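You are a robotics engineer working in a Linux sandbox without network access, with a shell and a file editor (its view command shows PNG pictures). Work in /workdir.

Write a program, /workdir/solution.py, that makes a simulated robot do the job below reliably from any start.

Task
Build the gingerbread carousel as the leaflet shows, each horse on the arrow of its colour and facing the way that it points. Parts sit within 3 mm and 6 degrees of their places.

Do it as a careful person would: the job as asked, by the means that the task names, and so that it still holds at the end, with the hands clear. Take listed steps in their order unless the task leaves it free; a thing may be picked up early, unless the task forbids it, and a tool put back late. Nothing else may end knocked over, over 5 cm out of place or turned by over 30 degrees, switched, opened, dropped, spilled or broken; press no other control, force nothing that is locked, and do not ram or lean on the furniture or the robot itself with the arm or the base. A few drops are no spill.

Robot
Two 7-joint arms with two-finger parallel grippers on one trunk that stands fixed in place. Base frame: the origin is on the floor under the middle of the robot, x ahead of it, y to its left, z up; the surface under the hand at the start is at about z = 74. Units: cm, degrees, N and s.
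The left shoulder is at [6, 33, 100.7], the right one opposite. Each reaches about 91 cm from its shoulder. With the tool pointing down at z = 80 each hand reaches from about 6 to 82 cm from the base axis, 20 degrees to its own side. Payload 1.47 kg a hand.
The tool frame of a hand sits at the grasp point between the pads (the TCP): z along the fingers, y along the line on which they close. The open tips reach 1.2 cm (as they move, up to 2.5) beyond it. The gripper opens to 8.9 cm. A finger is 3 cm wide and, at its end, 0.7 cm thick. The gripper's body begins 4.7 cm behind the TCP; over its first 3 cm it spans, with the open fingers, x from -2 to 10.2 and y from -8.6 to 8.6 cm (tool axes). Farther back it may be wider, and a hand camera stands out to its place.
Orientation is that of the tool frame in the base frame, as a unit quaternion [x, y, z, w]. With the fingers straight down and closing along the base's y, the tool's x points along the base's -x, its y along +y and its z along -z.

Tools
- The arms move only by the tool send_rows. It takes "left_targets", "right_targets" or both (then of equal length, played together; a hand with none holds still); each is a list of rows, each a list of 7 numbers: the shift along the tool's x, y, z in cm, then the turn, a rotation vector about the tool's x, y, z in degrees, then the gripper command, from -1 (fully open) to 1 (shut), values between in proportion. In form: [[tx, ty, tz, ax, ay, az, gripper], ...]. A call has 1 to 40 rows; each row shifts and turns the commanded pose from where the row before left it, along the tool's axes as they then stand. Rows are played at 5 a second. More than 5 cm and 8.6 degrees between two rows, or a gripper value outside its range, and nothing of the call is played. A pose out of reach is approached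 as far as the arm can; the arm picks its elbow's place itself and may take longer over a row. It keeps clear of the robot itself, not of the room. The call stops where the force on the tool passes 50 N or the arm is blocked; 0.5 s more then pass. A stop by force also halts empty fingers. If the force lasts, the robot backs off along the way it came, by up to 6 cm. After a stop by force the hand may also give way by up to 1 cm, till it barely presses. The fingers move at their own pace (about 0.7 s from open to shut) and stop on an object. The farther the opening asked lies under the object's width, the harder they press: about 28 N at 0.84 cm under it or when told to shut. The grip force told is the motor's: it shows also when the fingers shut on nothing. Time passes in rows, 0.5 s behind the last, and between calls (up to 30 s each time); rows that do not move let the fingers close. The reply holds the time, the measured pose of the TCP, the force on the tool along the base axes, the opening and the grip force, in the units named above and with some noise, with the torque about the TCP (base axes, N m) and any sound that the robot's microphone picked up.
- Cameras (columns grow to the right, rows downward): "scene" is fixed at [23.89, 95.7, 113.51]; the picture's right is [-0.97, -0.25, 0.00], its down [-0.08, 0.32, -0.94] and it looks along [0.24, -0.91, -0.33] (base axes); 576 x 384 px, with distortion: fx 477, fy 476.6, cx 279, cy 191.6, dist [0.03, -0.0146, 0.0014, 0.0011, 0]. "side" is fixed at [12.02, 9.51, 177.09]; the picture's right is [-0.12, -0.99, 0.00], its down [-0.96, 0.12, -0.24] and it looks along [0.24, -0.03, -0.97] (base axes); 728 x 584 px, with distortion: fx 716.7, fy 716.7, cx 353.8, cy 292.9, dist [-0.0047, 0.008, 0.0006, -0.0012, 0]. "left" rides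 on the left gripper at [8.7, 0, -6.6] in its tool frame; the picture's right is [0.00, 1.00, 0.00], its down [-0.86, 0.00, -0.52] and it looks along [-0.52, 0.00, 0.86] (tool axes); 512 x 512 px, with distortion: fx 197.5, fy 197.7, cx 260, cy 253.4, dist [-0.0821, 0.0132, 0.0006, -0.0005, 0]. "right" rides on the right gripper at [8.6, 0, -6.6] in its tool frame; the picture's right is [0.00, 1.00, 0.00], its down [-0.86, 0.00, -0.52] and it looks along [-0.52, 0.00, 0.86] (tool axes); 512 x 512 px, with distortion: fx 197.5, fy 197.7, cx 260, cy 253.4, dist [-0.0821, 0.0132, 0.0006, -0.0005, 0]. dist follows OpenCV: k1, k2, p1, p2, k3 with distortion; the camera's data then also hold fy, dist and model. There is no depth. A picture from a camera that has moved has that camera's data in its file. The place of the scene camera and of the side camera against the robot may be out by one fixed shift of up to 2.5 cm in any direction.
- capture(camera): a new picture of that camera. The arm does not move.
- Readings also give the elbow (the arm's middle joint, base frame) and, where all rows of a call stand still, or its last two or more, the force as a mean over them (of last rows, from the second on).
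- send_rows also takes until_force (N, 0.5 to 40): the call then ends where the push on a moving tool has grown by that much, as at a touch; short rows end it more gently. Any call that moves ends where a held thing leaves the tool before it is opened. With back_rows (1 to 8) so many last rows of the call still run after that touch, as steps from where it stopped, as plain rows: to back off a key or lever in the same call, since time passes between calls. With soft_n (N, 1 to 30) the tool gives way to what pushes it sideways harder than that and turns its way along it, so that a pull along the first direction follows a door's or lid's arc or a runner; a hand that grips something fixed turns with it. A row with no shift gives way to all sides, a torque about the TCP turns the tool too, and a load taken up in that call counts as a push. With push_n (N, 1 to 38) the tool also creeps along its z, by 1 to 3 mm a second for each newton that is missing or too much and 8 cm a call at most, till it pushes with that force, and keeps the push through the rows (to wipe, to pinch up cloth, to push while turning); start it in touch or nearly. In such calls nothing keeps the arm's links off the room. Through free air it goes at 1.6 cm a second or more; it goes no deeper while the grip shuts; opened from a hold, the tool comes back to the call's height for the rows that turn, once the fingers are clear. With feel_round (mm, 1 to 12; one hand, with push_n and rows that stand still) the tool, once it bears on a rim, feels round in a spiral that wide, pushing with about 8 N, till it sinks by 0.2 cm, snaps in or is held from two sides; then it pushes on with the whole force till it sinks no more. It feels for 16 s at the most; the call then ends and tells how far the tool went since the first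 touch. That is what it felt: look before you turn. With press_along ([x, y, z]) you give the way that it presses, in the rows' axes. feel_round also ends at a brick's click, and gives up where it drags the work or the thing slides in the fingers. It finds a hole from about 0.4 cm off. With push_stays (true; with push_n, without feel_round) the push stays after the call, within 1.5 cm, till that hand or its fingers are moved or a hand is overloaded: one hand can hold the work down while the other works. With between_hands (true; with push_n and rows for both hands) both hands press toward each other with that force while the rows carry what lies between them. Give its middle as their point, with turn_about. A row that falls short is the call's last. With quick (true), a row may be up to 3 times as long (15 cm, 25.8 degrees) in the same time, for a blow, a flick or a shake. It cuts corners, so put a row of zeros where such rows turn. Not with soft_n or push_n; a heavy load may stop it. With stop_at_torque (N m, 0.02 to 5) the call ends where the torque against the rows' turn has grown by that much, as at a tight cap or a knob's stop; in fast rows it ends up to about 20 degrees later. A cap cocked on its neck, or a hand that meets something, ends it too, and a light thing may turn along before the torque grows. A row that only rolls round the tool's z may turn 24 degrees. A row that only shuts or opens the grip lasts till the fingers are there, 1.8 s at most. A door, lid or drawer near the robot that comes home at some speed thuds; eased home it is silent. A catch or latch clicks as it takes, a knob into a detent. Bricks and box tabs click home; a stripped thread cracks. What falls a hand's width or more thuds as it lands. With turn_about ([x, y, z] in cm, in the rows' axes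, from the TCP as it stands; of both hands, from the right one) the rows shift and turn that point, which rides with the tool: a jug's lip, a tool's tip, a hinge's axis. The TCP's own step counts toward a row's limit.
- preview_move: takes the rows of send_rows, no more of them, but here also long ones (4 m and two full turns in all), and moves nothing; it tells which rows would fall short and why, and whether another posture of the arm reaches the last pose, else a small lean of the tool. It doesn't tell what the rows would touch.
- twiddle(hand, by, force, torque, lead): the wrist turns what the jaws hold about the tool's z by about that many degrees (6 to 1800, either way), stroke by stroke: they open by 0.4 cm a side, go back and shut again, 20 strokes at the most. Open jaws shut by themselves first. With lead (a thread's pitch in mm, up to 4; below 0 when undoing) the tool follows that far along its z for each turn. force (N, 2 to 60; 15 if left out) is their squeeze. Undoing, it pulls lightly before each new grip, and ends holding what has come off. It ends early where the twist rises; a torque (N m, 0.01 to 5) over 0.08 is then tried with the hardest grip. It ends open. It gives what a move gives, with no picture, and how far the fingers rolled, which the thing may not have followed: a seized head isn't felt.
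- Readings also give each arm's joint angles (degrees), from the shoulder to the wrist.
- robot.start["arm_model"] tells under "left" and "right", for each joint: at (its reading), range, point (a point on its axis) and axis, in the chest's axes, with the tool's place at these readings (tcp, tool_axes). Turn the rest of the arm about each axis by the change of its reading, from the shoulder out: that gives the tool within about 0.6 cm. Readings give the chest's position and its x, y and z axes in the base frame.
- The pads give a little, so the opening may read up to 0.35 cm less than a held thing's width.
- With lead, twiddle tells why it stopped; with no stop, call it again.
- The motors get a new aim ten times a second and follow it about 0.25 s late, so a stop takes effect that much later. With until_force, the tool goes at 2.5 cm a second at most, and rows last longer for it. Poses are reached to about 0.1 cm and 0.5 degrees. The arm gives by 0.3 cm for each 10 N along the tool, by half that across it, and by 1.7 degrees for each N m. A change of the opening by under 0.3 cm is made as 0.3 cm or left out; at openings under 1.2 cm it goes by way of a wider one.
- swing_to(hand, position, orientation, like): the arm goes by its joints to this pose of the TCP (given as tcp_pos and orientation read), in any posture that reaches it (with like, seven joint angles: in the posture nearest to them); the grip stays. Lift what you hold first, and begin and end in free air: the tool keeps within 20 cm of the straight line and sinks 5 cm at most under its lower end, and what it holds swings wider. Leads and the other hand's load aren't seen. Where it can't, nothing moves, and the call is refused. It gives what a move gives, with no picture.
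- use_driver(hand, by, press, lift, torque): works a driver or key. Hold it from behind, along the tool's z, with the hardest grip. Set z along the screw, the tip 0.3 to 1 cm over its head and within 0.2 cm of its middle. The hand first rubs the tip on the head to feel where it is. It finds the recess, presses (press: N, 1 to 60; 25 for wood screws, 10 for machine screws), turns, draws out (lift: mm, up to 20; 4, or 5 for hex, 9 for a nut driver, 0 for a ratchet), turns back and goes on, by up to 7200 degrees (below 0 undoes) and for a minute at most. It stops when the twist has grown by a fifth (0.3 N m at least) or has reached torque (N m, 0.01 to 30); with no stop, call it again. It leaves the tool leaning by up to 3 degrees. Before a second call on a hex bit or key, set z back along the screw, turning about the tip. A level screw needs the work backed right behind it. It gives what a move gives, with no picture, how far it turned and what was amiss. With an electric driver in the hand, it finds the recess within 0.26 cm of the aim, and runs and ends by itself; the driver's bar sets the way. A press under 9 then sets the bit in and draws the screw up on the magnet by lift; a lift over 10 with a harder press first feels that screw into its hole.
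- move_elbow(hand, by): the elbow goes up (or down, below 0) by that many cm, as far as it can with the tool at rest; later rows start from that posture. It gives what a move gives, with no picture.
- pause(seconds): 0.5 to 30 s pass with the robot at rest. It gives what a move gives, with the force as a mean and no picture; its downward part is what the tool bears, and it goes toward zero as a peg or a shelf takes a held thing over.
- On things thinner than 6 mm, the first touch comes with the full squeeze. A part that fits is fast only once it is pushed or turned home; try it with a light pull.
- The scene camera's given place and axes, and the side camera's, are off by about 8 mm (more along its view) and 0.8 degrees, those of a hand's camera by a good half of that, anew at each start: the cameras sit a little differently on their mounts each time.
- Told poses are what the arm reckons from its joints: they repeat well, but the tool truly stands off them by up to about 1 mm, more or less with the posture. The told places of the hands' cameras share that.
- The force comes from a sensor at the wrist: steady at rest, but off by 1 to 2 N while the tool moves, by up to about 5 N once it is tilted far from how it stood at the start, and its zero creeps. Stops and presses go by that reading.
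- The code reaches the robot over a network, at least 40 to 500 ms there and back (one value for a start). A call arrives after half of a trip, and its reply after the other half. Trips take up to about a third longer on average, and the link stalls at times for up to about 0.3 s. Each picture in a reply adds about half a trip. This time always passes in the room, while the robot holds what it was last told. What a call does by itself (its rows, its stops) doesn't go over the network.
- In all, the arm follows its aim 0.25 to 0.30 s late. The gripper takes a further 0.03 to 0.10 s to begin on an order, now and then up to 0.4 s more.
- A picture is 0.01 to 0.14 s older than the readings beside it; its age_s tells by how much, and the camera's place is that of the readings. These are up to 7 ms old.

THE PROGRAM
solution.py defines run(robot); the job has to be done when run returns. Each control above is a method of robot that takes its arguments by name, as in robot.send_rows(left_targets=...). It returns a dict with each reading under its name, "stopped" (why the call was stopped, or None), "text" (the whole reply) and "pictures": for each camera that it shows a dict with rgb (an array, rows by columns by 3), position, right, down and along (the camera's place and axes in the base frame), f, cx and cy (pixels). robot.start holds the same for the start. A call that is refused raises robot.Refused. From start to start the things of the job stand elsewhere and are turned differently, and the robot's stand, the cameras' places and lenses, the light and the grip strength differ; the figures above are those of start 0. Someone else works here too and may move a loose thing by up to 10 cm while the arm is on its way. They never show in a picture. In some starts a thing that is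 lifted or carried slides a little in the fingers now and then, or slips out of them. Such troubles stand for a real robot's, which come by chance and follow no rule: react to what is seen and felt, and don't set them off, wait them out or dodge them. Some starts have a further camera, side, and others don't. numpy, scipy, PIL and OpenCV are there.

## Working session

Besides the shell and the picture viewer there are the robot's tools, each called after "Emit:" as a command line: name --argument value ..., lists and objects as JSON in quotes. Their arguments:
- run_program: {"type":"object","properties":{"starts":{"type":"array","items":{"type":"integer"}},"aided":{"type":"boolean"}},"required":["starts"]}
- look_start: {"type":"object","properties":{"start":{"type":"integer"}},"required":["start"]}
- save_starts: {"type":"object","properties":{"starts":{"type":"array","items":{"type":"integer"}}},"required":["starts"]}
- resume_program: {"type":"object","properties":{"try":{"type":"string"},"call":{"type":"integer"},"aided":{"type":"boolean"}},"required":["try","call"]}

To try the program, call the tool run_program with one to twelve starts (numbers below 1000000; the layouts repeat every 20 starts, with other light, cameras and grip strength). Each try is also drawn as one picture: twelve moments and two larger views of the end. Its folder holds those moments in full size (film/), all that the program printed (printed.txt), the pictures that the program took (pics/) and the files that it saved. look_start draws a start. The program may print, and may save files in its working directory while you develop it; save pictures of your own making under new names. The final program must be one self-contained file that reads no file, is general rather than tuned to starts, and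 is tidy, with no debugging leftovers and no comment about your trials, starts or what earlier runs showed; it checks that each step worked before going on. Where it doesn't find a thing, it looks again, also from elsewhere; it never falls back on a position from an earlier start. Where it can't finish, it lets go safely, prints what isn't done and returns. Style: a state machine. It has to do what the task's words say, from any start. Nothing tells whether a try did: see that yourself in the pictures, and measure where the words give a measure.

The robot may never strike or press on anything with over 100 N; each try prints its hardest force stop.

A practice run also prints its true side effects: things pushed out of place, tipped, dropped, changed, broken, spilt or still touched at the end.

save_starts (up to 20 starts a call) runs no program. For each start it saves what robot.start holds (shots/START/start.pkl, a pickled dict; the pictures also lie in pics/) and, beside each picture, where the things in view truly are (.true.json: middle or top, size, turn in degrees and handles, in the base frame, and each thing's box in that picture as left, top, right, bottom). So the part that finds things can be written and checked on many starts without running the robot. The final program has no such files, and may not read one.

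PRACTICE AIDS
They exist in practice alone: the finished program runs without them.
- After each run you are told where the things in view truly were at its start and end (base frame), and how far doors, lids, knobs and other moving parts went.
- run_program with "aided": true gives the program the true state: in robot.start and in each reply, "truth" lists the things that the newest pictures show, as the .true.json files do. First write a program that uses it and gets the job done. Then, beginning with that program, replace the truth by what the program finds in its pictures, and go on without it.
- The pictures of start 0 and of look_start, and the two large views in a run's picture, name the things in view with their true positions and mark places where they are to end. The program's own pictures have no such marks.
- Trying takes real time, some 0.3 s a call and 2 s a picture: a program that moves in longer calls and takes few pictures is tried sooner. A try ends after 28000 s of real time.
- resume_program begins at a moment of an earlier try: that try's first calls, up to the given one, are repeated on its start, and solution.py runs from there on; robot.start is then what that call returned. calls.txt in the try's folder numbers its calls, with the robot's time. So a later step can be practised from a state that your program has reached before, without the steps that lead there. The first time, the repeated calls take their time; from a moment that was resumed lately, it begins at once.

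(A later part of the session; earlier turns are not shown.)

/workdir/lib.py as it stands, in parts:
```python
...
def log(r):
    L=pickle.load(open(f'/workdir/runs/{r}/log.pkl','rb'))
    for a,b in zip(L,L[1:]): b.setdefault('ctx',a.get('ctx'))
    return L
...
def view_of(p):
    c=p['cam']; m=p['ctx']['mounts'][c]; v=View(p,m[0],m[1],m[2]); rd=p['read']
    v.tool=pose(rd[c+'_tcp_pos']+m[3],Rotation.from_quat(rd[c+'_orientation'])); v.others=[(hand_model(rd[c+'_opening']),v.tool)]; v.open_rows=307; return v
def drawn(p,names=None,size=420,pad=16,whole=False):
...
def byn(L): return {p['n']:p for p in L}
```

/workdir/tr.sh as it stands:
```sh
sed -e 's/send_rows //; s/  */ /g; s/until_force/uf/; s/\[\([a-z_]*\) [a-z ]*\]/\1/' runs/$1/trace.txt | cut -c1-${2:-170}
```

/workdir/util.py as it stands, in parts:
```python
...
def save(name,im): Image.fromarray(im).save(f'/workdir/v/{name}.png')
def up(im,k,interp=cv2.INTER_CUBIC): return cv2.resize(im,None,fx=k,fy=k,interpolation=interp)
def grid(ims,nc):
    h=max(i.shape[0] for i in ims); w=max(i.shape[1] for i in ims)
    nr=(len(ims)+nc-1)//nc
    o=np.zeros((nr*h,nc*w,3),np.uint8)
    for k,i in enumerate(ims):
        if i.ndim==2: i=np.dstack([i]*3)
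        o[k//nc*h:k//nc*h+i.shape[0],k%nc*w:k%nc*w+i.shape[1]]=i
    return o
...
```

View /workdir/runs/023_start22/film.png

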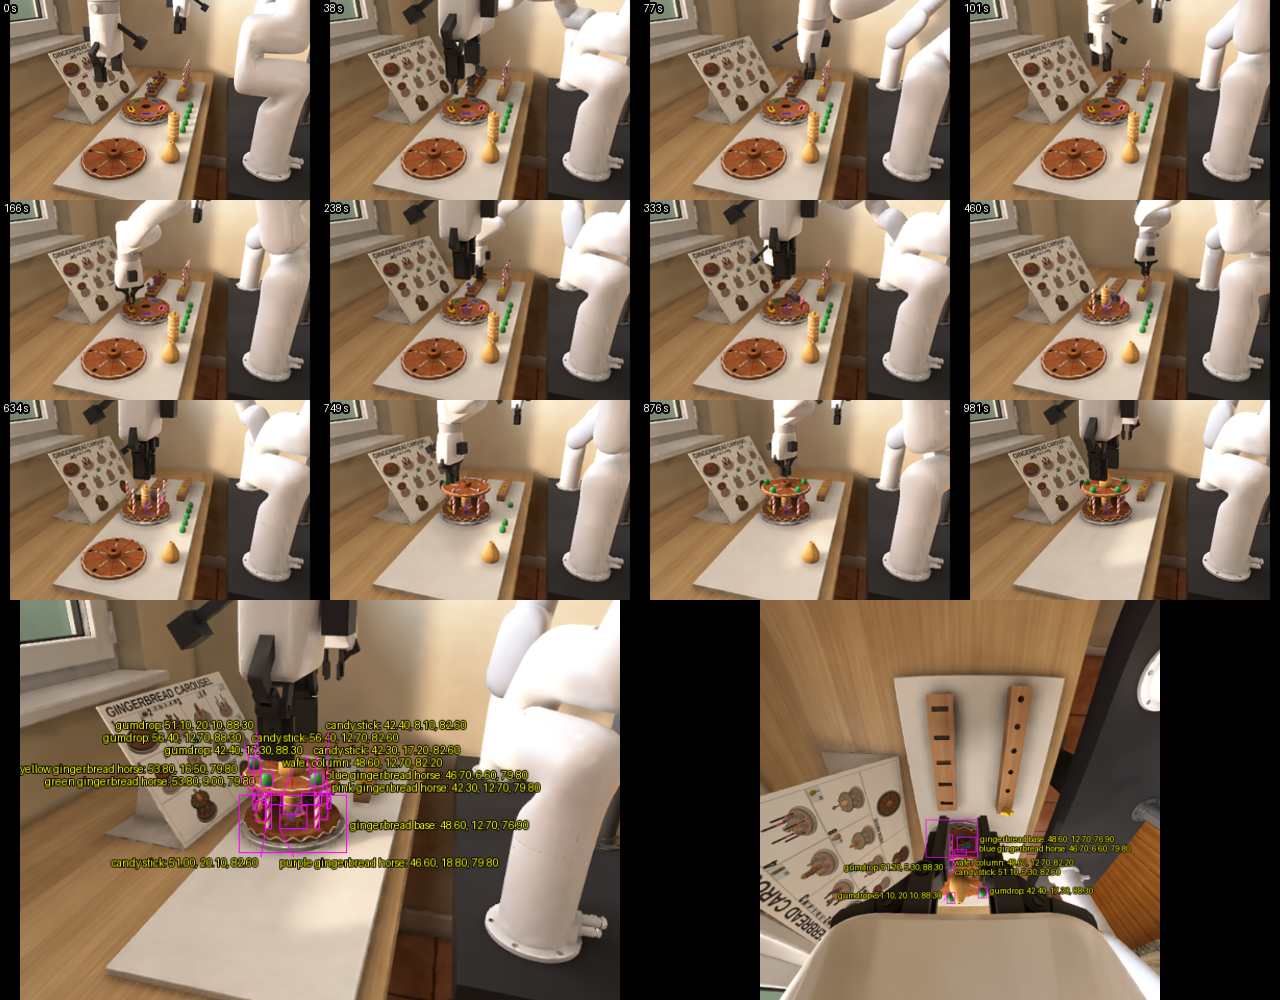

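```bash
cd /workdir && sh tr.sh 023_start22 200 | sed -n '/^#408/,/^#427/p'; sh tr.sh 023_start22 200 | sed -n '/^#172/,/^#180/p';  sh tr.sh 023_start22 200 | sed -n '/^#216/,/^#220/p'; grep "enter.*-> enter\|-> choose\|search" runs/024_start23/trace.txt | grep -v check | cut -c1-150
```

```text
#408 t887.7 approach left 3 [51.11, 5.29, 96.86] e(0.01 0.04 0.02) F[-0.3, 0.8, 0.1] o3.44 g0.1 
#409 t890.1 approach swing_to left 0 [27.55, 37.13, 96.85] e(-23.55 31.88 0.01) F[0.0, 0.2, 0.6] o3.44 g0.0 
 fit cone sup 0.98 n 91 [-0.135 -0.031 0.001 0. 0. 0.276 0.002] rel [-15.74 26.085 -3.004] yaw 0.5 tilt 0.0
#411 t893.8 approach left 9 [32.77, 38.61, 84.47] e(0.01 -0.02 -0.03) F[-0.3, 0.6, 0.3] o6.43 g0.0 
 fit cone sup 0.97 n 153 [ 0.006 -0.017 0. 0. 0. -0.275 0.014] rel [-15.734 26.068 -3.004] yaw 0.2 tilt 0.0
 fit cone sup 0.97 n 244 [ 0.006 -0.013 0.002 0. 0. -0.053 0.012] rel [-15.735 26.072 -3.002] yaw 0.4 tilt 0.0
== approach cone -> take n 412 cpu 0.8 
#413 t898.6 take left 15 {'uf': 4} [32.75, 38.6, 77.95] e(-0.02 -0.02 0.00) F[-0.5, 0.7, 0.4] o6.43 g0.1 
#414 t900.0 take left 1 [32.78, 38.61, 77.94] e(0.01 -0.01 -0.01) F[-0.3, 0.5, 0.1] o5.24 g0.1 
#415 t901.8 take left 2 [32.77, 38.61, 77.93] e(-0.00 -0.01 -0.02) F[-0.4, 0.5, 0.2] o5.16 g0.1 
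#416 t903.6 take left 2 [32.77, 38.61, 77.93] e(-0.00 -0.01 -0.02) F[-0.3, 0.7, 0.2] o5.04 g0.0 
#417 t905.3 take left 2 [32.77, 38.61, 77.93] e(-0.00 -0.01 -0.02) F[-0.3, 0.7, 0.3] o4.99 g1.2 
#418 t906.8 take left 2 [32.77, 38.61, 77.93] e(-0.00 -0.01 -0.02) F[-0.3, 0.5, 0.0] o4.99 g0.6 
#419 t908.6 take left 2 [32.77, 38.61, 77.93] e(-0.00 -0.01 -0.02) F[-0.5, 1.0, 0.2] o4.99 g2.4 
== take cone -> carry n 419 cpu 0.0 grasp [-0.002 0. 2.63 ] tilt 0.2
#420 t914.7 carry left 26 [48.61, 12.61, 93.8] e(0.01 0.00 -0.08) F[-0.6, 0.7, -0.1] o4.99 g2.5 
#421 t916.1 carry left 2 {'uf': 3} [48.6, 12.63, 93.81] e(-0.00 0.02 -0.07) F[-0.2, 0.6, -0.2] o4.99 g2.4 
== carry cone -> line_up n 421 cpu 0.0 
 fit cone sup 0.58 n 215 [-0.039 -0.051 0.014 0.451 -0.146 0.096 0.051] rel [-0.023 0.092 12.864] yaw -44.5 tilt 0.5
 fit cone sup 0.61 n 211 [-0.095 -0.054 -0.002 0.45 -2.122 0.961 0.061] rel [-0.031 0.099 12.78 ] yaw -45.3 tilt 1.6
 fit roof sup 0.92 n 950 [-0.001 0.048 -0.038 -0.06 -0.097 0.063 0.003] rel [0.003 0.08 7.962] yaw -0.1 tilt 0.1
 fit roof sup 0.92 n 952 [ 0. -0. -0. 0. 0. 0.002 0.003] rel [-0.01 0.041 7.961] yaw -0.1 tilt 0.1
== line_up cone -> enter n 422 cpu 1.7 grasp [-0.044 -0.065 2.644] tilt 0.6
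#423 t921.0 enter left 7 [48.64, 12.64, 91.77] e(0.02 0.00 -0.09) m(0.02 0.02 0.41) F[-0.5, 0.4, 0.2] o4.99 g2.3 
#424 t922.3 enter left 2 [48.66, 12.65, 91.69] e(0.06 0.01 -0.06) m(0.04 0.01 0.33) F[-0.4, 0.3, 0.1] o4.99 g1.7 
#425 t925.0 enter left 9 {'uf': 2.5} [48.63, 12.66, 90.76] e(0.03 0.02 -0.05) m(0.01 0.02 -0.60) F[-0.2, 0.4, 0.1] o4.96 g0.6 
== enter cone -> lost n 425 cpu 0.0 miss [ 0.01 0.021 -0.598] grasp [-0.044 -0.065 2.644] tilt 0.6
#426 t926.3 lost left 1 [48.63, 12.66, 90.77] e(0.03 0.02 -0.04) F[-0.2, 0.4, 0.2] o6.53 g0.0 
== lost cone -> choose n 426 cpu 0.0 
== choose cone -> search n 426 cpu 0.0 cone left 16 330
#427 t928.0 search left 4 [48.64, 12.62, 96.79] e(0.04 -0.02 -0.05) F[-0.3, 0.6, 0.1] o6.53 g0.1 
#172 t396.4 approach left 3 [48.69, 12.65, 95.87] e(0.05 -0.06 0.06) F[-0.7, -0.1, 0.3] o5.04 g0.1 
#173 t398.2 approach swing_to left 0 [33.8, -2.84, 95.79] e(-14.84 -15.55 -0.02) F[-0.7, -0.1, 0.5] o5.04 g0.1 
 fit stick sup 0.33 n 19 [ 0.2 -0.004 -0. 0. 0. 0.244 0.001] rel [-10.852 -22.079 -1.599] yaw -0.2 tilt 0.0
 fit stick sup 0.82 n 22 [-0.288 0.171 0. 0. 0. -0.228 -0.009] rel [-11.449 -21.701 -1.6 ] yaw -0.4 tilt 0.0
== approach stick -> choose n 174 cpu 0.9 
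== choose stick -> approach n 174 cpu 0.1 stick left 300 345
#175 t400.9 approach swing_to left 0 [33.82, -2.98, 95.81] e(0.10 -0.08 0.00) F[-0.7, -0.1, 0.5] o5.04 g0.0 
 fit stick sup 0.91 n 23 [ 0.184 -0.258 -0. 0. 0. 0.113 0.004] rel [-11.414 -21.66 -1.6 ] yaw -0.3 tilt 0.0
#177 t404.0 approach left 6 [37.26, -9.04, 91.87] e(0.01 -0.05 -0.03) F[-0.7, 0.1, 0.5] o2.23 g0.1 
 fit stick sup 0.74 n 79 [-0.033 0.086 0.001 0. 0. 0.063 0.005] rel [-11.447 -21.574 -1.599] yaw -0.2 tilt 0.0
 fit stick sup 0.79 n 186 [ 0.032 -0.001 0.055 0. 0. 12.837 -0.005] rel [-11.423 -21.629 -1.545] yaw 120.6 tilt 0.0
== approach stick -> take n 178 cpu 1.6 
#179 t409.2 take left 12 {'uf': 4} [37.27, -8.99, 86.72] e(0.03 -0.03 -0.04) F[-0.6, 0.0, 0.5] o2.23 g0.1 
#180 t410.5 take left 1 [37.27, -8.99, 86.75] e(0.03 -0.03 -0.01) F[-0.7, 0.0, 0.6] o1.03 g0.1 
#216 t487.4 approach left 3 [42.26, 17.15, 95.89] e(-0.06 -0.08 0.08) F[-0.6, -0.2, 0.7] o2.21 g0.0 
#217 t490.0 approach swing_to left 0 [34.02, -11.97, 95.78] e(-8.30 -29.20 -0.03) F[-0.6, -0.1, 0.6] o2.21 g0.1 
 fit stick sup 0.22 n 19 [ 0.095 -0.015 -0. 0. 0. 0.157 -0.002] rel [-10.83 -31.26 -1.597] yaw -0.4 tilt 0.0
 fit stick sup 0.23 n 19 [ 0.134 -0.106 -0. 0. 0. -0.044 -0.006] rel [-10.751 -31.137 -1.6 ] yaw -0.2 tilt 0.0
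== approach stick -> choose n 218 cpu 0.6 
== choose stick -> search n 218 cpu 0.0 stick left 300 345
#219 t494.1 search swing_to left 0 [35.65, 30.54, 102.29] e(1.77 42.65 6.48) F[-0.8, -0.2, 0.5] o2.21 g0.1 
#221 t497.2 search swing_to left 0 [47.54, 42.58, 102.26] e(11.94 11.91 -0.04) F[-0.8, -0.1, 0.5] o2.21 g0.0 
#223 t500.2 search swing_to left 0 [34.95, 54.66, 108.34] e(-12.65 11.99 6.04) F[-0.4, 0.0, 0.5] o2.21 g0.1 
#224 t502.9 search swing_to right 0 [35.59, -5.37, 102.31] e(0.60 23.91 -6.07) F[-0.1, 0.0, 0.3] o2.04 g0.0 
#226 t505.8 search swing_to right 0 [47.5, -17.16, 102.36] e(11.92 -11.88 -0.02) F[0.4, 0.1, 0.0] o2.04 g0.0 
 fit stick sup 0.49 n 102 [ 0.142 -0.018 0.003 0. 0. -0.214 -0.048] rel [-11.342 -30.747 -1.597] yaw -0.4 tilt 0.0
== search stick -> choose n 227 cpu 1.6 [('stick', ([-11.3, -30.7], 0)), ('stick', ([-11.4, -35.4], 0)), ('stick', ([-11.4, -40.0], 1)), ('roof', ([0.5, 30.0], 0)), ('gumdrop', ([-16.8, 0.0], 0)), ('g
#228 t509.8 choose swing_to right 0 [35.02, -29.29, 108.41] e(-12.56 -12.01 6.03) F[0.2, 0.4, -0.1] o2.04 g0.1 
== choose stick -> approach n 228 cpu 0.1 stick left 300 345
#229 t513.5 approach swing_to left 0 [33.87, -12.01, 95.79] e(-1.14 -66.68 -12.51) F[-0.6, -0.1, 0.6] o2.21 g0.0 
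 fit stick sup 0.86 n 22 [ 0.212 -0.197 -0. 0. 0. 0.004 0.011] rel [-11.429 -30.793 -1.597] yaw -0.4 tilt 0.0
#231 t516.5 approach left 6 [37.34, -18.11, 91.88] e(0.08 0.05 -0.03) F[-0.8, 0.1, 0.1] o2.21 g0.1 
 fit stick sup 0.66 n 80 [ 0.003 -0.005 0. 0. 0. 0.039 0.019] rel [-11.426 -30.798 -1.597] yaw -0.3 tilt 0.0
 fit stick sup 0.78 n 175 [ 0.026 -0.008 0.055 0. 0. -2.638 -0.001] rel [-11.441 -30.768 -1.542] yaw 129.0 tilt 0.0
== approach stick -> take n 232 cpu 1.4 
#233 t521.4 take left 12 {'uf': 4} [37.36, -18.12, 86.75] e(0.11 0.02 -0.01) F[-0.7, -0.1, 0.2] o2.21 g0.1 
#234 t522.8 take left 1 [37.35, -18.11, 86.74] e(0.10 0.03 -0.02) F[-0.8, -0.2, 0.2] o1.0 g0.6 
#235 t524.5 take left 2 [37.35, -18.11, 86.74] e(0.10 0.03 -0.02) F[-1.0, -0.1, 0.2] o1.0 g16.0 
== take stick -> carry n 235 cpu 0.0 grasp [-0.026 0. 9.98 ] tilt 0.0
#236 t531.2 carry left 28 [56.46, 12.69, 94.16] e(0.04 0.01 -0.04) F[-0.6, 0.2, 0.2] o1.0 g15.5 
#237 t533.7 carry left 8 {'uf': 3} [56.49, 12.68, 90.7] e(0.07 -0.00 -0.08) F[-0.5, -0.2, 0.4] o1.0 g15.4 
== carry stick -> line_up n 237 cpu 0.0 
 fit stick sup 0.80 n 202 [-0.032 0.025 -0.01 0.136 -0.009 1.093 -0.001] rel [ 7.871 -0.022 2.428] yaw 172.7 tilt 0.2
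 fit stick sup 0.79 n 201 [-0.038 0.024 0.092 0.147 0.027 1.065 -0.001] rel [ 7.872 -0.019 2.425] yaw 172.8 tilt 0.3
 fit base sup 0.85 n 215 [ 0.032 0.066 0.061 -0.027 -0.13 -0.051 -0.009] rel [0.032 0.066 0.061] yaw -0.1 tilt 0.1
== line_up stick -> enter n 238 cpu 0.6 grasp [-0.059 0.004 9.97 ] tilt 0.1
#239 t537.2 enter left 7 [56.57, 12.76, 88.79] e(0.07 0.00 -0.06) m(0.12 -0.00 0.44) F[-0.4, -0.1, 0.3] o1.0 g15.8 
#240 t538.7 enter left 3 [56.49, 12.76, 88.68] e(0.09 0.00 -0.03) m(0.04 -0.00 0.33) F[-0.5, -0.1, 0.3] o1.0 g15.4 
#241 t540.9 enter left 9 {'uf': 2.5} [56.47, 12.75, 88.17] e(0.07 -0.01 0.39) m(0.02 -0.01 -0.18) F[-0.6, -0.4, 0.4] o1.0 g15.5 stopped in row 6 (left hand): the force on the tool changed by as much a
#242 t542.8 enter left 5 {'uf': 2.5} [56.39, 12.76, 87.82] e(-0.01 0.00 0.04) m(-0.08 0.00 -0.53) F[-0.6, 0.2, 0.1] o1.0 g15.9 
 fit stick sup 0.73 n 190 [ 0.012 -0.005 0.024 0.044 -0.119 0.092 -0.003] rel [ 7.736 0.012 -0.476] yaw 172.7 tilt 0.2
 fit stick sup 0.74 n 191 [-0.013 -0.004 0.048 0.064 -0.033 0.049 -0.003] rel [ 7.726 0.017 -0.5 ] yaw 172.7 tilt 0.2
== enter stick -> sink n 243 cpu 0.6 miss [-0.067 0.013 -0.554] grasp [-0.066 -0.008 9.994] tilt 0.2
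#244 t546.7 sink left 9 {'uf': 3} [56.42, 12.75, 86.8] e(0.02 -0.01 0.09) m(-0.04 0.00 -1.57) F[-0.6, -0.1, 0.1] o1.0 g16.1 
== sink stick -> release n 244 cpu 0.0 miss [-0.122 -0.026 -1.574]
#245 t548.0 release left 1 [56.42, 12.76, 86.81] e(0.02 0.00 0.10) F[-0.6, -0.1, 0.3] o2.21 g0.1 
#246 t551.0 release left 6 [56.45, 12.81, 92.39] e(0.05 0.05 0.08) F[-0.2, -0.1, 0.5] o2.21 g0.1 
== release stick -> check n 246 cpu 0.0 
 fit base sup 0.83 n 189 [ 0. 0.003 0.044 -0.014 -0.109 0.074 0.006] rel [0. 0.003 0.044] yaw 0.1 tilt 0.1
 fit stick sup 0.81 n 142 [ 0.048 -0. 0.039 -0.224 -0.45 -0.629 -0.003] rel [ 7.756 0.019 -1.503] yaw 172.1 tilt 0.4
== check stick -> choose n 247 cpu 0.5 
#248 t553.6 choose left 3 [56.39, 12.75, 95.89] e(-0.01 -0.01 0.08) F[-0.3, -0.1, 0.2] o2.21 g0.1 
#249 t556.9 choose swing_to left 0 [35.12, 54.67, 108.28] e(-21.28 41.91 12.47) F[-0.4, -0.3, 0.3] o2.21 g0.0 
== choose stick -> approach n 249 cpu 0.1 stick right 45 45
#250 t558.9 approach swing_to right 0 [32.43, -27.6, 95.88] e(-2.56 1.68 -12.50) F[0.3, -0.1, -0.1] o2.04 g0.2 
 fit stick sup 0.77 n 23 [ 0.023 -0.125 -0. 0. 0. -0.258 -0.039] rel [-11.349 -35.433 -1.597] yaw -0.6 tilt 0.0
#252 t561.7 approach right 6 [37.35, -22.65, 91.97] e(0.01 0.02 -0.01) F[0.3, 0.5, -0.3] o2.04 g0.0 
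 fit stick sup 0.65 n 79 [-0.039 -0.072 0.001 0. 0. -0.011 -0.037] rel [-11.388 -35.504 -1.597] yaw -0.6 tilt 0.0
 fit stick sup 0.72 n 189 [-0. 0.015 0.032 0. 0. -8.281 -0.016] rel [-11.36 -35.444 -1.566] yaw 123.1 tilt 0.0
== approach stick -> take n 253 cpu 1.4 
#254 t566.8 take right 12 {'uf': 4} [37.33, -22.65, 86.77] e(0.00 0.03 -0.05) F[0.1, 0.3, -0.2] o2.04 g0.0 
#255 t568.2 take right 1 [37.34, -22.65, 86.79] e(0.01 0.03 -0.03) F[0.0, 0.1, 0.0] o1.03 g0.0 
#256 t570.0 take right 2 [37.34, -22.65, 86.79] e(0.01 0.03 -0.03) F[0.1, 0.2, -0.2] o0.96 g6.5 
== take stick -> carry n 256 cpu 0.0 grasp [-0.077 0. 9.974] tilt 0.3
#257 t575.8 carry right 24 [42.39, 8.24, 94.24] e(0.03 -0.00 -0.04) F[0.0, -0.2, -0.4] o0.96 g6.7 
#258 t578.2 carry right 8 {'uf': 3} [42.36, 8.21, 90.81] e(-0.00 -0.03 -0.05) F[0.0, 0.0, -0.1] o0.96 g6.6 
== carry stick -> line_up n 258 cpu 0.0 
 fit stick sup 0.85 n 201 [-0.027 -0.063 -0.046 -0.163 0.447 -0.157 -0.007] rel [-6.285 -4.573 2.5 ] yaw 122.8 tilt 0.4
 fit stick sup 0.85 n 200 [-0.009 -0.063 -0.064 -0.186 -0.581 -0.074 -0.008] rel [-6.274 -4.565 2.518] yaw 122.8 tilt 0.4
 fit base sup 0.96 n 364 [-0.035 -0.046 -0.006 0.027 0.018 0.207 -0.002] rel [-0.035 -0.046 -0.006] yaw 0.2 tilt 0.0
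== line_up stick -> enter n 259 cpu 0.6 grasp [-0.035 -0.039 9.929] tilt 0.3
#260 t581.8 enter right 7 [42.34, 8.12, 88.79] e(-0.05 0.00 -0.01) m(0.02 -0.01 0.49) F[-0.1, 0.0, -0.1] o0.96 g6.6 
#261 t583.3 enter right 3 [42.42, 8.13, 88.54] e(-0.00 0.00 -0.08) m(0.04 -0.00 0.24) F[0.5, -0.2, -0.4] o0.96 g5.9 
#262 t585.8 enter right 8 {'uf': 2.5} [42.41, 8.12, 87.73] e(-0.01 -0.01 -0.05) m(0.03 -0.01 -0.57) F[0.2, -0.1, -0.2] o0.96 g6.5 
 fit stick sup 0.82 n 185 [ 0.006 -0.005 -0.013 0.211 0.238 -0.119 -0.003] rel [-6.293 -4.55 -0.567] yaw 122.7 tilt 0.2
 fit stick sup 0.82 n 185 [ 0.01 -0.005 -0.017 0.199 -0.747 -0.061 -0.003] rel [-6.288 -4.546 -0.562] yaw 122.7 tilt 0.2
== enter stick -> sink n 263 cpu 0.5 miss [ 0.015 0.037 -0.561] grasp [ 0.007 -0.078 9.916] tilt 0.4
#264 t589.7 sink right 9 {'uf': 3} [42.44, 8.15, 86.78] e(0.02 0.02 0.07) m(0.05 0.07 -1.51) F[0.0, 0.7, 0.5] o0.96 g6.1 
== sink stick -> release n 264 cpu 0.0 miss [ 0.063 0.074 -1.511]
#265 t591.0 release right 1 [42.43, 8.15, 86.66] e(0.01 0.02 -0.05) F[0.2, 0.2, 0.2] o2.21 g0.0 
#266 t593.1 release right 6 [42.38, 8.08, 92.36] e(-0.04 -0.05 0.05) F[0.1, 0.1, -0.2] o2.21 g0.0 
== release stick -> check n 266 cpu 0.0 
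 fit base sup 0.94 n 319 [0.02 0.027 0.013 0.067 0.04 0.063 0.001] rel [0.02 0.027 0.013] yaw 0.1 tilt 0.1
 fit stick sup 0.79 n 153 [ 0.025 0.005 -0.073 0.039 -0.147 0.333 -0.014] rel [-6.304 -4.544 -1.661] yaw 123.6 tilt 0.2
== check stick -> choose n 267 cpu 0.5 
== choose stick -> approach n 267 cpu 0.0 stick right 16 46
#268 t595.8 approach right 3 [42.37, 8.11, 95.84] e(-0.05 -0.02 -0.04) F[0.0, 0.2, -0.5] o2.21 g0.0 
#269 t598.3 approach swing_to right 0 [30.62, -29.27, 95.81] e(-11.80 -37.40 -0.07) F[0.2, -0.1, -0.3] o2.21 g0.2 
 fit stick sup 0.87 n 24 [ 0.066 -0.062 -0. 0. 0. -0.361 -0.033] rel [-11.413 -39.939 -1.597] yaw -0.0 tilt 0.0
#271 t601.2 approach right 6 [37.38, -27.21, 91.97] e(-0.01 0.05 -0.01) F[0.1, -0.2, -0.3] o2.21 g0.0 
 fit stick sup 0.64 n 78 [-0.146 -0.079 0.002 0. 0. -0.193 -0.039] rel [-11.559 -40.018 -1.595] yaw -0.2 tilt 0.0
 fit stick sup 0.74 n 171 [-0.013 0.031 0.009 0. 0. 0.876 -0.016] rel [-11.438 -39.961 -1.588] yaw 108.9 tilt 0.0
== approach stick -> take n 272 cpu 1.4 
#273 t606.3 take right 12 {'uf': 4} [37.35, -27.26, 86.79] e(-0.02 0.02 -0.00) F[0.5, 0.1, -0.1] o2.21 g0.2 
#274 t607.7 take right 1 [37.37, -27.27, 86.81] e(0.00 0.01 0.02) F[0.4, 0.1, -0.2] o1.0 g0.2 
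#275 t609.6 take right 2 [37.37, -27.27, 86.8] e(0.00 0.01 0.01) F[0.5, 0.1, -0.1] o0.96 g16.3 
== take stick -> carry n 275 cpu 0.0 grasp [-0.024 0. 10.007] tilt 0.2
#276 t615.8 carry right 26 [51.0, 5.38, 94.28] e(-0.04 0.03 -0.00) F[0.0, -0.5, -0.3] o0.96 g16.2 
#277 t618.3 carry right 8 {'uf': 3} [51.05, 5.36, 90.86] e(0.01 0.01 -0.03) F[0.5, 0.1, 0.0] o0.96 g16.0 
== carry stick -> line_up n 277 cpu 0.0 
 fit stick sup 0.78 n 187 [-0.003 -0.08 -0.01 -0.229 -0.118 -0.783 -0.004] rel [ 2.351 -7.404 2.482] yaw 140.5 tilt 0.3
 fit stick sup 0.77 n 191 [ 0.022 -0.078 -0.131 -0.208 -0.231 -0.741 -0.004] rel [ 2.355 -7.399 2.503] yaw 140.5 tilt 0.4
 fit base sup 0.92 n 301 [-0.016 -0.008 0.001 0.075 0.062 0.041 0.003] rel [-0.016 -0.008 0.001] yaw 0.0 tilt 0.1
== line_up stick -> enter n 278 cpu 0.8 grasp [-0.045 -0.046 9.997] tilt 0.2
#279 t622.0 enter right 7 [51.09, 5.34, 88.91] e(0.02 0.05 0.04) m(-0.01 -0.00 0.54) F[0.3, -0.2, -0.3] o0.96 g16.7 
#280 t623.8 enter right 4 [51.1, 5.36, 88.67] e(0.03 0.07 0.05) m(0.00 0.02 0.30) F[0.3, -0.4, -0.1] o0.96 g16.3 
#281 t626.5 enter right 9 {'uf': 2.5} [51.07, 5.35, 87.79] e(-0.00 0.06 0.07) m(-0.03 0.01 -0.58) F[0.5, -0.2, -0.3] o0.96 g15.4 
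 fit stick sup 0.85 n 176 [ 0.026 0.011 -0.012 -0.267 0.394 -0.741 -0.002] rel [ 2.479 -7.383 -0.576] yaw 141.3 tilt 0.3
 fit stick sup 0.83 n 178 [ 0.038 0.011 -0.025 -0.28 0.38 -0.749 -0.003] rel [ 2.487 -7.377 -0.563] yaw 141.3 tilt 0.3
== enter stick -> sink n 282 cpu 0.7 miss [ 0.07 0.034 -0.565] grasp [0.041 0.008 9.985] tilt 0.4
#283 t630.5 sink right 9 {'uf': 3} [51.12, 5.37, 86.8] e(0.05 0.08 0.15) m(0.12 0.05 -1.55) F[0.3, 0.2, 0.1] o0.96 g16.0 
== sink stick -> release n 283 cpu 0.0 miss [ 0.12 0.054 -1.555]
< truncated lines 154-277 >
...'uf': 3} [42.26, 17.34, 93.7] e(-0.00 0.08 0.00) F[-0.6, 0.5, 0.4] o2.16 g1.8 
== carry gumdrop -> line_up n 357 cpu 0.0 
 fit gumdrop sup 0.78 n 60 [-0.027 0.039 -0.016 -0. -0.04 -0.141 -0.002] rel [-6.36 4.648 12.567] yaw 72.9 tilt 0.3
 fit gumdrop sup 0.79 n 60 [-0.013 0.039 -0.129 -0.001 -0.178 -0.162 -0.004] rel [-6.351 4.642 12.58 ] yaw 73.0 tilt 0.4
 fit roof sup 0.85 n 1584 [-0.06 -0.026 -0.086 -0.093 0.074 -0.037 -0.002] rel [-0.057 0.007 7.914] yaw -0.2 tilt 0.1
 fit stick sup 0.94 n 17 [-0.079 -0.082 -0.001 0. 0. 0.006 -0.004] rel [-6.203 4.615 -1.686] yaw 150.7 tilt 0.1
== line_up gumdrop -> enter n 358 cpu 1.2 grasp [-0.016 0.041 2.831] tilt 0.1
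#359 t794.7 enter left 7 [42.37, 17.27, 91.57] e(0.03 -0.00 -0.03) m(0.02 -0.00 0.47) F[-0.6, 0.1, 0.3] o2.16 g2.5 
#360 t796.2 enter left 3 [42.37, 17.31, 91.35] e(0.06 0.03 -0.08) m(0.04 0.04 0.25) F[-0.6, 0.2, 0.4] o2.16 g2.8 
#361 t798.9 enter left 9 {'uf': 2.5} [42.31, 17.28, 90.51] e(0.00 0.00 -0.06) m(-0.02 0.01 -0.59) F[-0.5, 0.1, 0.4] o2.16 g3.0 
 fit gumdrop sup 0.74 n 63 [-0.002 -0.034 0.009 -0.022 0.056 0.056 -0.038] rel [-6.209 4.651 9.368] yaw 72.9 tilt 0.2
 fit gumdrop sup 0.79 n 62 [-0.031 -0.025 -0.068 -0.014 0.508 0.12 -0.036] rel [-6.227 4.652 9.344] yaw 72.9 tilt 0.6
== enter gumdrop -> sink n 362 cpu 0.6 miss [-0.005 0.036 -0.597] grasp [-0.016 0.006 2.84 ] tilt 0.1
#363 t802.1 sink left 6 {'uf': 3} [42.39, 17.3, 89.83] e(0.08 0.02 -0.11) m(0.07 0.06 -1.28) F[-0.8, 0.0, 1.1] o2.16 g2.2 
== sink gumdrop -> release n 363 cpu 0.0 miss [ 0.075 0.056 -1.277]
#364 t803.5 release left 1 [42.4, 17.3, 89.84] e(0.09 0.02 -0.10) F[-0.6, 0.0, 0.4] o3.44 g0.0 
#365 t805.2 release left 4 [42.33, 17.33, 93.17] e(0.02 0.05 -0.11) F[-0.6, 0.5, 0.1] o3.44 g0.0 
== release gumdrop -> check n 365 cpu 0.0 
 fit roof sup 0.84 n 1540 [ 0.017 0.002 -0.074 -0.087 0.099 -0.147 -0.003] rel [0.02 0.034 7.926] yaw -0.3 tilt 0.1
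 fit gumdrop sup 0.80 n 73 [ 0.155 -0.048 -0.129 -0.076 -0.818 -0.051 -0.019] rel [-6.188 4.737 8.651] yaw 72.3 tilt 0.7
== check gumdrop -> choose n 366 cpu 1.5 
== choose gumdrop -> approach n 366 cpu 0.1 gumdrop left 315 330
#367 t808.9 approach left 3 [42.3, 17.29, 96.75] e(-0.01 0.01 -0.09) F[-0.7, 0.5, 0.4] o3.44 g0.0 
#368 t810.9 approach swing_to left 0 [26.95, 7.23, 96.77] e(-15.36 -10.05 -0.07) F[-0.3, 0.2, 0.4] o3.44 g0.0 
 fit gumdrop sup 1.00 n 35 [ 0.067 -0.006 -0. 0. 0. -0.119 -0.035] rel [-16.611 -10.338 -3. ] yaw -0.4 tilt 0.0
#370 t815.0 approach left 11 [31.93, 2.25, 81.05] e(-0.04 -0.00 -0.04) F[-0.5, 0.2, 0.4] o3.44 g0.1 
 fit gumdrop sup 0.99 n 76 [-0.028 -0.022 -0.001 0. 0. -0.405 -0.048] rel [-16.639 -10.36 -3.001] yaw -0.8 tilt 0.0
 fit gumdrop sup 0.99 n 111 [-0.024 -0.019 -0. 0. 0. 0.364 -0.046] rel [-16.635 -10.356 -3. ] yaw 0.0 tilt 0.0
== approach gumdrop -> take n 371 cpu 1.1 
#372 t818.6 take left 7 {'uf': 4} [31.92, 2.22, 78.08] e(-0.03 -0.01 -0.07) F[-0.5, 0.5, 0.3] o3.44 g0.1 
#373 t819.9 take left 1 [31.93, 2.22, 78.1] e(-0.02 -0.01 -0.05) F[-0.6, 0.5, 0.6] o2.23 g0.1 
#374 t821.7 take left 2 [31.92, 2.22, 78.09] e(-0.03 -0.01 -0.06) F[-0.5, 0.4, 0.4] o2.23 g2.2 
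== take gumdrop -> carry n 374 cpu 0.0 grasp [-0.001 0. 2.788] tilt 0.2
#375 t825.8 carry left 16 [42.25, 8.05, 93.72] e(0.00 0.00 0.08) F[-0.5, 0.3, 0.3] o2.23 g2.2 
#376 t827.1 carry left 2 {'uf': 3} [42.22, 8.03, 93.71] e(-0.03 -0.02 0.07) F[-0.5, 0.4, 0.2] o2.23 g2.4 
== carry gumdrop -> line_up n 376 cpu 0.0 
 fit gumdrop sup 0.83 n 63 [-0.018 0.017 -0.009 0.138 -0.018 0.041 -0.018] rel [-6.366 -4.609 12.628] yaw 15.0 tilt 0.3
 fit gumdrop sup 0.83 n 63 [-0.011 0.016 -0.018 0.127 0.036 0.07 -0.019] rel [-6.357 -4.613 12.638] yaw 15.0 tilt 0.3
 fit roof sup 0.73 n 1299 [ 0.042 -0.007 -0.069 0.028 0.462 -0.086 0.005] rel [0.045 0.025 7.931] yaw -0.2 tilt 0.5
 fit stick sup 0.94 n 16 [ 0.03 -0.102 -0. 0. 0. -0.005 0.007] rel [-6.254 -4.503 -1.621] yaw 123.2 tilt 0.5
== line_up gumdrop -> enter n 377 cpu 1.4 grasp [-0.02 0.013 2.78 ] tilt 0.2
#378 t831.5 enter left 7 [42.28, 8.11, 91.58] e(-0.01 -0.04 -0.03) m(-0.02 -0.03 0.47) F[-0.9, 0.5, 0.4] o2.23 g2.1 
#379 t833.1 enter left 3 [42.28, 8.13, 91.49] e(-0.01 -0.04 0.05) m(0.00 -0.01 0.38) F[-0.5, 0.2, 0.3] o2.23 g2.9 
#380 t836.0 enter left 10 {'uf': 2.5} [42.28, 8.18, 90.43] e(-0.01 0.01 -0.03) m(0.00 0.04 -0.68) F[-0.7, 0.3, 0.2] o2.23 g2.4 
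 fit gumdrop sup 0.76 n 61 [ 0.001 0.001 0.011 0.001 0.045 -0.032 -0.047] rel [-6.251 -4.469 9.337] yaw 15.0 tilt 0.2
 fit gumdrop sup 0.74 n 60 [-0.035 0.004 -0.151 0.001 0.288 -0.037 -0.043] rel [-6.278 -4.457 9.299] yaw 15.0 tilt 0.4
== enter gumdrop -> sink n 381 cpu 0.6 miss [ 0.002 0.034 -0.692] grasp [-0.017 0.015 2.79 ] tilt 0.2
#382 t839.0 sink left 5 {'uf': 3} [42.31, 8.16, 89.99] e(0.02 -0.01 0.06) m(0.03 0.01 -1.13) F[-0.3, 0.4, 0.4] o2.23 g2.6 
== sink gumdrop -> release n 382 cpu 0.0 miss [ 0.032 0.014 -1.132]
#383 t840.4 release left 1 [42.31, 8.16, 90.0] e(0.02 -0.01 0.07) F[-0.4, 0.5, 0.5] o3.52 g0.1 
#384 t842.1 release left 4 [42.26, 8.13, 93.31] e(-0.03 -0.04 0.04) F[-0.7, 0.7, 0.3] o3.52 g0.1 
== release gumdrop -> check n 384 cpu 0.0 
 fit roof sup 0.72 n 1318 [ 0.052 -0.037 -0.049 0.063 0.347 -0.042 0.001] rel [ 0.055 -0.005 7.951] yaw -0.2 tilt 0.4
 fit gumdrop sup 0.79 n 74 [ 0.101 0.163 -0.026 0.683 -0.229 0.003 -0.033] rel [-6.201 -4.434 8.808] yaw 15.1 tilt 0.8
== check gumdrop -> choose n 385 cpu 0.9 
== choose gumdrop -> approach n 385 cpu 0.1 gumdrop left 15 330
#386 t845.2 approach left 3 [42.26, 8.16, 96.88] e(-0.03 -0.01 0.04) F[-0.8, 0.3, 0.3] o3.52 g0.0 
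#387 t847.4 approach swing_to left 0 [25.12, 21.26, 96.84] e(-17.17 13.09 -0.00) F[-0.6, 0.3, 0.1] o3.52 g0.1 
 fit gumdrop sup 1.00 n 35 [-0.102 -0.011 -0. 0. 0. 0.104 -0.033] rel [-16.633 10.424 -3.001] yaw -0.2 tilt 0.0
#389 t851.5 approach left 11 [31.89, 23.04, 81.07] e(0.04 0.01 -0.02) F[-0.1, 0.0, 0.5] o3.52 g0.0 
 fit gumdrop sup 0.97 n 75 [-0.006 -0.027 -0.001 0. 0. -0.164 -0.035] rel [-16.64 10.397 -3.002] yaw -0.3 tilt 0.0
 fit gumdrop sup 0.98 n 111 [ 0.002 -0.019 0.009 0. 0. -0.785 -0.037] rel [-16.631 10.405 -2.991] yaw -0.9 tilt 0.0
== approach gumdrop -> take n 390 cpu 1.1 
#391 t855.0 take left 7 {'uf': 4} [31.88, 23.03, 78.1] e(0.03 0.02 -0.06) F[-0.7, 0.2, 0.3] o3.52 g0.0 
#392 t856.4 take left 1 [31.88, 23.03, 78.1] e(0.03 0.02 -0.06) F[-0.5, 0.3, 0.4] o2.23 g0.1 
#393 t858.2 take left 2 [31.87, 23.03, 78.1] e(0.02 0.02 -0.06) F[-0.5, 0.3, 0.1] o2.21 g0.9 
#394 t859.9 take left 2 [31.88, 23.03, 78.11] e(0.03 0.02 -0.05) F[-0.6, 0.4, 0.5] o2.16 g0.5 
#395 t861.6 take left 2 [31.88, 23.03, 78.1] e(0.03 0.02 -0.06) F[-0.6, 0.2, 0.4] o2.16 g2.1 
== take gumdrop -> carry n 395 cpu 0.0 grasp [-0.026 0. 2.789] tilt 0.2
#396 t867.3 carry left 24 [50.96, 5.29, 93.63] e(-0.01 0.06 -0.06) F[-0.5, 0.7, 0.4] o2.16 g1.8 
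#397 t868.7 carry left 2 {'uf': 3} [50.97, 5.28, 93.63] e(0.00 0.05 -0.01) F[-0.3, 0.5, 0.1] o2.16 g2.8 
== carry gumdrop -> line_up n 397 cpu 0.0 
 fit gumdrop sup 0.77 n 61 [-0.011 0.001 -0.005 0.04 -0.055 0.077 -0.017] rel [ 2.394 -7.357 12.544] yaw -45.7 tilt 0.3
 fit gumdrop sup 0.79 n 61 [-0.01 -0. -0.096 0.04 -0.667 0.076 -0.015] rel [ 2.38 -7.348 12.535] yaw -45.7 tilt 0.8
 fit roof sup 0.87 n 724 [-0.056 -0.038 0.02 -0.094 0.023 0.048 0.002] rel [ 0.097 -0.006 8.02 ] yaw -0.1 tilt 0.1
 fit stick sup 0.70 n 54 [ 0.013 -0.076 0. 0. 0. -0.001 0.012] rel [ 2.447 -7.354 -1.569] yaw 141.1 tilt 0.1
== line_up gumdrop -> enter n 398 cpu 1.3 grasp [-0.039 -0.001 2.784] tilt 0.2
#399 t872.9 enter left 7 [51.1, 5.29, 91.64] e(-0.02 0.04 -0.03) m(-0.02 0.06 0.47) F[-0.4, 0.6, 0.3] o2.16 g2.5 
#400 t874.5 enter left 3 [51.16, 5.17, 91.45] e(0.03 -0.03 -0.04) m(0.04 -0.06 0.28) F[-0.5, 0.4, 0.4] o2.16 g2.3 
#401 t875.8 enter left 2 [51.12, 5.29, 91.48] e(0.02 0.04 -0.03) m(0.00 0.06 0.31) F[-0.2, 0.3, 0.2] o2.16 g2.4 
#402 t878.5 enter left 9 {'uf': 2.5} [51.15, 5.21, 90.52] e(0.05 -0.04 -0.08) m(0.03 -0.02 -0.65) F[-0.6, 0.6, 0.3] o2.16 g2.1 
 fit gumdrop sup 0.80 n 62 [-0.001 0.019 0.007 -0.031 0.049 0.057 -0.035] rel [ 2.468 -7.395 9.427] yaw -45.8 tilt 0.2
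 fit gumdrop sup 0.79 n 62 [-0.025 0.018 -0.076 -0.019 0.445 0.062 -0.033] rel [ 2.457 -7.388 9.409] yaw -45.8 tilt 0.3
== enter gumdrop -> sink n 403 cpu 0.6 miss [ 0.02 -0.042 -0.654] grasp [-0.038 0.02 2.791] tilt 0.2
#404 t881.6 sink left 5 {'uf': 3} [51.15, 5.27, 90.07] e(0.05 0.02 0.05) m(0.02 0.02 -1.10) F[0.0, 0.7, 0.4] o2.16 g2.6 
== sink gumdrop -> release n 404 cpu 0.0 miss [ 0.02 0.018 -1.104]
#405 t883.0 release left 1 [51.15, 5.29, 89.99] e(0.05 0.04 -0.03) F[-0.4, 0.6, 0.1] o3.44 g0.0 
#406 t884.7 release left 4 [51.12, 5.25, 93.36] e(0.02 -0.00 -0.00) F[-0.5, 0.5, 0.0] o3.44 g0.2 
== release gumdrop -> check n 406 cpu 0.0 
 fit roof sup 0.88 n 705 [ 0.01 0.026 0.008 0.043 0.08 -0.042 0.004] rel [0.013 0.058 8.008] yaw -0.2 tilt 0.1
 fit gumdrop sup 0.77 n 65 [-0.025 0.048 -0.046 -0.397 0.351 -0.2 0. ] rel [ 2.434 -7.343 8.804] yaw -46.6 tilt 0.6
== check gumdrop -> choose n 407 cpu 0.7 
== choose gumdrop -> approach n 407 cpu 0.1 cone left 15 330
#408 t887.7 approach left 3 [51.11, 5.29, 96.86] e(0.01 0.04 0.02) F[-0.3, 0.8, 0.1] o3.44 g0.1 
#409 t890.1 approach swing_to left 0 [27.55, 37.13, 96.85] e(-23.55 31.88 0.01) F[0.0, 0.2, 0.6] o3.44 g0.0 
 fit cone sup 0.98 n 91 [-0.135 -0.031 0.001 0. 0. 0.276 0.002] rel [-15.74 26.085 -3.004] yaw 0.5 tilt 0.0
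#411 t893.8 approach left 9 [32.77, 38.61, 84.47] e(0.01 -0.02 -0.03) F[-0.3, 0.6, 0.3] o6.43 g0.0 
 fit cone sup 0.97 n 153 [ 0.006 -0.017 0. 0. 0. -0.275 0.014] rel [-15.734 26.068 -3.004] yaw 0.2 tilt 0.0
 fit cone sup 0.97 n 244 [ 0.006 -0.013 0.002 0. 0. -0.053 0.012] rel [-15.735 26.072 -3.002] yaw 0.4 tilt 0.0
== approach cone -> take n 412 cpu 0.8 
#413 t898.6 take left 15 {'uf': 4} [32.75, 38.6, 77.95] e(-0.02 -0.02 0.00) F[-0.5, 0.7, 0.4] o6.43 g0.1 
#414 t900.0 take left 1 [32.78, 38.61, 77.94] e(0.01 -0.01 -0.01) F[-0.3, 0.5, 0.1] o5.24 g0.1 
#415 t901.8 take left 2 [32.77, 38.61, 77.93] e(-0.00 -0.01 -0.02) F[-0.4, 0.5, 0.2] o5.16 g0.1 
#416 t903.6 take left 2 [32.77, 38.61, 77.93] e(-0.00 -0.01 -0.02) F[-0.3, 0.7, 0.2] o5.04 g0.0 
#417 t905.3 take left 2 [32.77, 38.61, 77.93] e(-0.00 -0.01 -0.02) F[-0.3, 0.7, 0.3] o4.99 g1.2 
#418 t906.8 take left 2 [32.77, 38.61, 77.93] e(-0.00 -0.01 -0.02) F[-0.3, 0.5, 0.0] o4.99 g0.6 
#419 t908.6 take left 2 [32.77, 38.61, 77.93] e(-0.00 -0.01 -0.02) F[-0.5, 1.0, 0.2] o4.99 g2.4 
== take cone -> carry n 419 cpu 0.0 grasp [-0.002 0. 2.63 ] tilt 0.2
#420 t914.7 carry left 26 [48.61, 12.61, 93.8] e(0.01 0.00 -0.08) F[-0.6, 0.7, -0.1] o4.99 g2.5 
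#421 t916.1 carry left 2 {'uf': 3} [48.6, 12.63, 93.81] e(-0.00 0.02 -0.07) F[-0.2, 0.6, -0.2] o4.99 g2.4 
== carry cone -> line_up n 421 cpu 0.0 
 fit cone sup 0.58 n 215 [-0.039 -0.051 0.014 0.451 -0.146 0.096 0.051] rel [-0.023 0.092 12.864] yaw -44.5 tilt 0.5
 fit cone sup 0.61 n 211 [-0.095 -0.054 -0.002 0.45 -2.122 0.961 0.061] rel [-0.031 0.099 12.78 ] yaw -45.3 tilt 1.6
 fit roof sup 0.92 n 950 [-0.001 0.048 -0.038 -0.06 -0.097 0.063 0.003] rel [0.003 0.08 7.962] yaw -0.1 tilt 0.1
 fit roof sup 0.92 n 952 [ 0. -0. -0. 0. 0. 0.002 0.003] rel [-0.01 0.041 7.961] yaw -0.1 tilt 0.1
== line_up cone -> enter n 422 cpu 1.7 grasp [-0.044 -0.065 2.644] tilt 0.6
#423 t921.0 enter left 7 [48.64, 12.64, 91.77] e(0.02 0.00 -0.09) m(0.02 0.02 0.41) F[-0.5, 0.4, 0.2] o4.99 g2.3 
#424 t922.3 enter left 2 [48.66, 12.65, 91.69] e(0.06 0.01 -0.06) m(0.04 0.01 0.33) F[-0.4, 0.3, 0.1] o4.99 g1.7 
#425 t925.0 enter left 9 {'uf': 2.5} [48.63, 12.66, 90.76] e(0.03 0.02 -0.05) m(0.01 0.02 -0.60) F[-0.2, 0.4, 0.1] o4.96 g0.6 
== enter cone -> lost n 425 cpu 0.0 miss [ 0.01 0.021 -0.598] grasp [-0.044 -0.065 2.644] tilt 0.6
#426 t926.3 lost left 1 [48.63, 12.66, 90.77] e(0.03 0.02 -0.04) F[-0.2, 0.4, 0.2] o6.53 g0.0 
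== lost cone -> choose n 426 cpu 0.0 
== choose cone -> search n 426 cpu 0.0 cone left 16 330
#427 t928.0 search left 4 [48.64, 12.62, 96.79] e(0.04 -0.02 -0.05) F[-0.3, 0.6, 0.1] o6.53 g0.1 
#428 t930.7 search swing_to left 0 [35.62, 30.64, 102.28] e(-12.98 18.00 5.44) F[-0.3, 0.5, 0.4] o6.53 g0.1 
#430 t933.7 search swing_to left 0 [47.59, 42.59, 102.25] e(11.97 11.94 -0.05) F[-0.3, 0.7, 0.2] o6.53 g0.1 
#432 t936.3 search swing_to left 0 [34.91, 54.64, 108.37] e(-12.71 11.99 6.07) F[-0.5, 0.7, 0.6] o6.53 g0.0 
#433 t938.3 search swing_to right 0 [35.65, -5.25, 102.35] e(0.66 24.02 -6.03) F[0.4, 0.0, 0.0] o2.16 g0.1 
#435 t941.2 search swing_to right 0 [47.49, -17.22, 102.39] e(11.89 -11.92 0.01) F[0.2, -0.6, -0.2] o2.16 g0.1 
#437 t945.5 search swing_to right 0 [35.58, -5.34, 102.3] e(-12.02 11.96 -0.08) F[0.6, 0.0, -0.1] o2.16 g0.1 
#439 t948.5 search swing_to right 0 [47.58, -17.17, 102.35] e(11.98 -11.87 -0.03) F[0.4, -0.2, -0.1] o2.16 g0.1 
#441 t953.0 search swing_to right 0 [34.98, -29.28, 108.41] e(-12.62 -11.98 6.03) F[0.7, 0.0, -0.1] o2.16 g0.1 
#442 t957.5 search swing_to left 0 [35.65, 30.68, 102.34] e(0.64 -23.97 -5.96) F[-0.5, 0.7, 0.1] o6.53 g0.0 
#444 t960.6 search swing_to left 0 [47.56, 42.56, 102.36] e(11.94 11.91 0.06) F[-0.5, 0.5, 0.3] o6.53 g0.1 
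#446 t966.5 search swing_to left 0 [35.6, 30.65, 102.32] e(-12.02 -12.00 0.02) F[-0.1, 0.5, 0.3] o6.53 g0.0 
#448 t969.6 search swing_to left 0 [47.56, 42.57, 102.29] e(11.94 11.92 -0.01) F[-0.4, 0.4, 0.1] o6.53 g0.1 
#450 t973.7 search swing_to left 0 [34.99, 54.6, 108.31] e(-12.63 11.95 6.01) F[-0.3, 0.5, 0.4] o6.53 g0.0 
#451 t977.3 search swing_to right 0 [35.68, -5.23, 102.4] e(0.69 24.07 -5.98) F[0.5, 0.0, 0.2] o2.16 g0.0 
#453 t980.3 search swing_to right 0 [47.56, -17.22, 102.4] e(11.96 -11.92 0.02) F[0.0, -0.1, -0.1] o2.16 g0.0 
 MISHAP the cone was not found
== search cone -> give_up n 454 cpu 2.6 [('cone', None), ('star', ([-11.5, -16.9], 1))][(array([ 0.022, 0.035, -0.523, -0.575, -0.03 , 0.245]), array([0.013, 0.043, 0.114]), array([0., 0., 0.])), (arr
== give_up cone -> None n 454 cpu 0.0 
== calibrate_cameras -> choose n 46 cpu 42.1 [('yellow horse', ([3.0, -22.8], 179)), ('purple horse', ([3.1, -28.0], -1)), ('pink horse', ([3.0, -33.2
== approach stick -> choose n 255 cpu 0.6 
== choose stick -> search n 255 cpu 0.0 stick right 16 46
#256 t489.8 [search stick] swing_to right 0  [30.25, -0.66, 102.46] e(4.28 23.15 6.51) F[0.8, 0.0, -0.7] o1.96 g0.1  
#258 t492.0 [search stick] swing_to right 0  [42.22, -12.66, 102.49] e(11.97 -11.92 0.04) F[1.0, 0.0, -0.6] o1.96 g0.0  
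== search stick -> choose n 259 cpu 1.0 [('stick', ([-11.3, -39.9], 1)), ('roof', ([0.5, 30.0], -1)), ('gumdrop', ([-16.7, -0.0], 0)), ('gumdrop', ([-
== approach roof -> choose n 284 cpu 1.4 
== approach roof -> choose n 287 cpu 1.9 
== enter cone -> enter n 423 cpu 0.7 miss [-0.136  0.08  -0.66 ] grasp [-0.213  0.011  2.669] tilt 4.7
== enter cone -> enter n 427 cpu 0.7 miss [-0.067  0.284 -0.514] grasp [-0.353  0.002  2.625] tilt 14.1
== enter star -> enter n 452 cpu 0.5 miss [-0.037  0.807 -0.782] grasp [-0.926 -0.004  5.774] tilt 12.2
```

```bash
cd /workdir && cat > t.py <<'E'
from lib import *
L=byn(log('024_start23'))
ims=[]
for n in (448,452,457):
    p=dict(L[n]); fs=[f for f in p['fits'] if f['name']=='star']
    v=view_of(p); ims.append(up((255*(v.rgb[190:370,200:320]/240).clip(0,1)**.8).astype(np.uint8),3.3))
    p['fits']=fs[:1]; ims.append(drawn(p,size=590))
save('c',grid(ims,6))
E
python t.py
```

```text
(no output)
```

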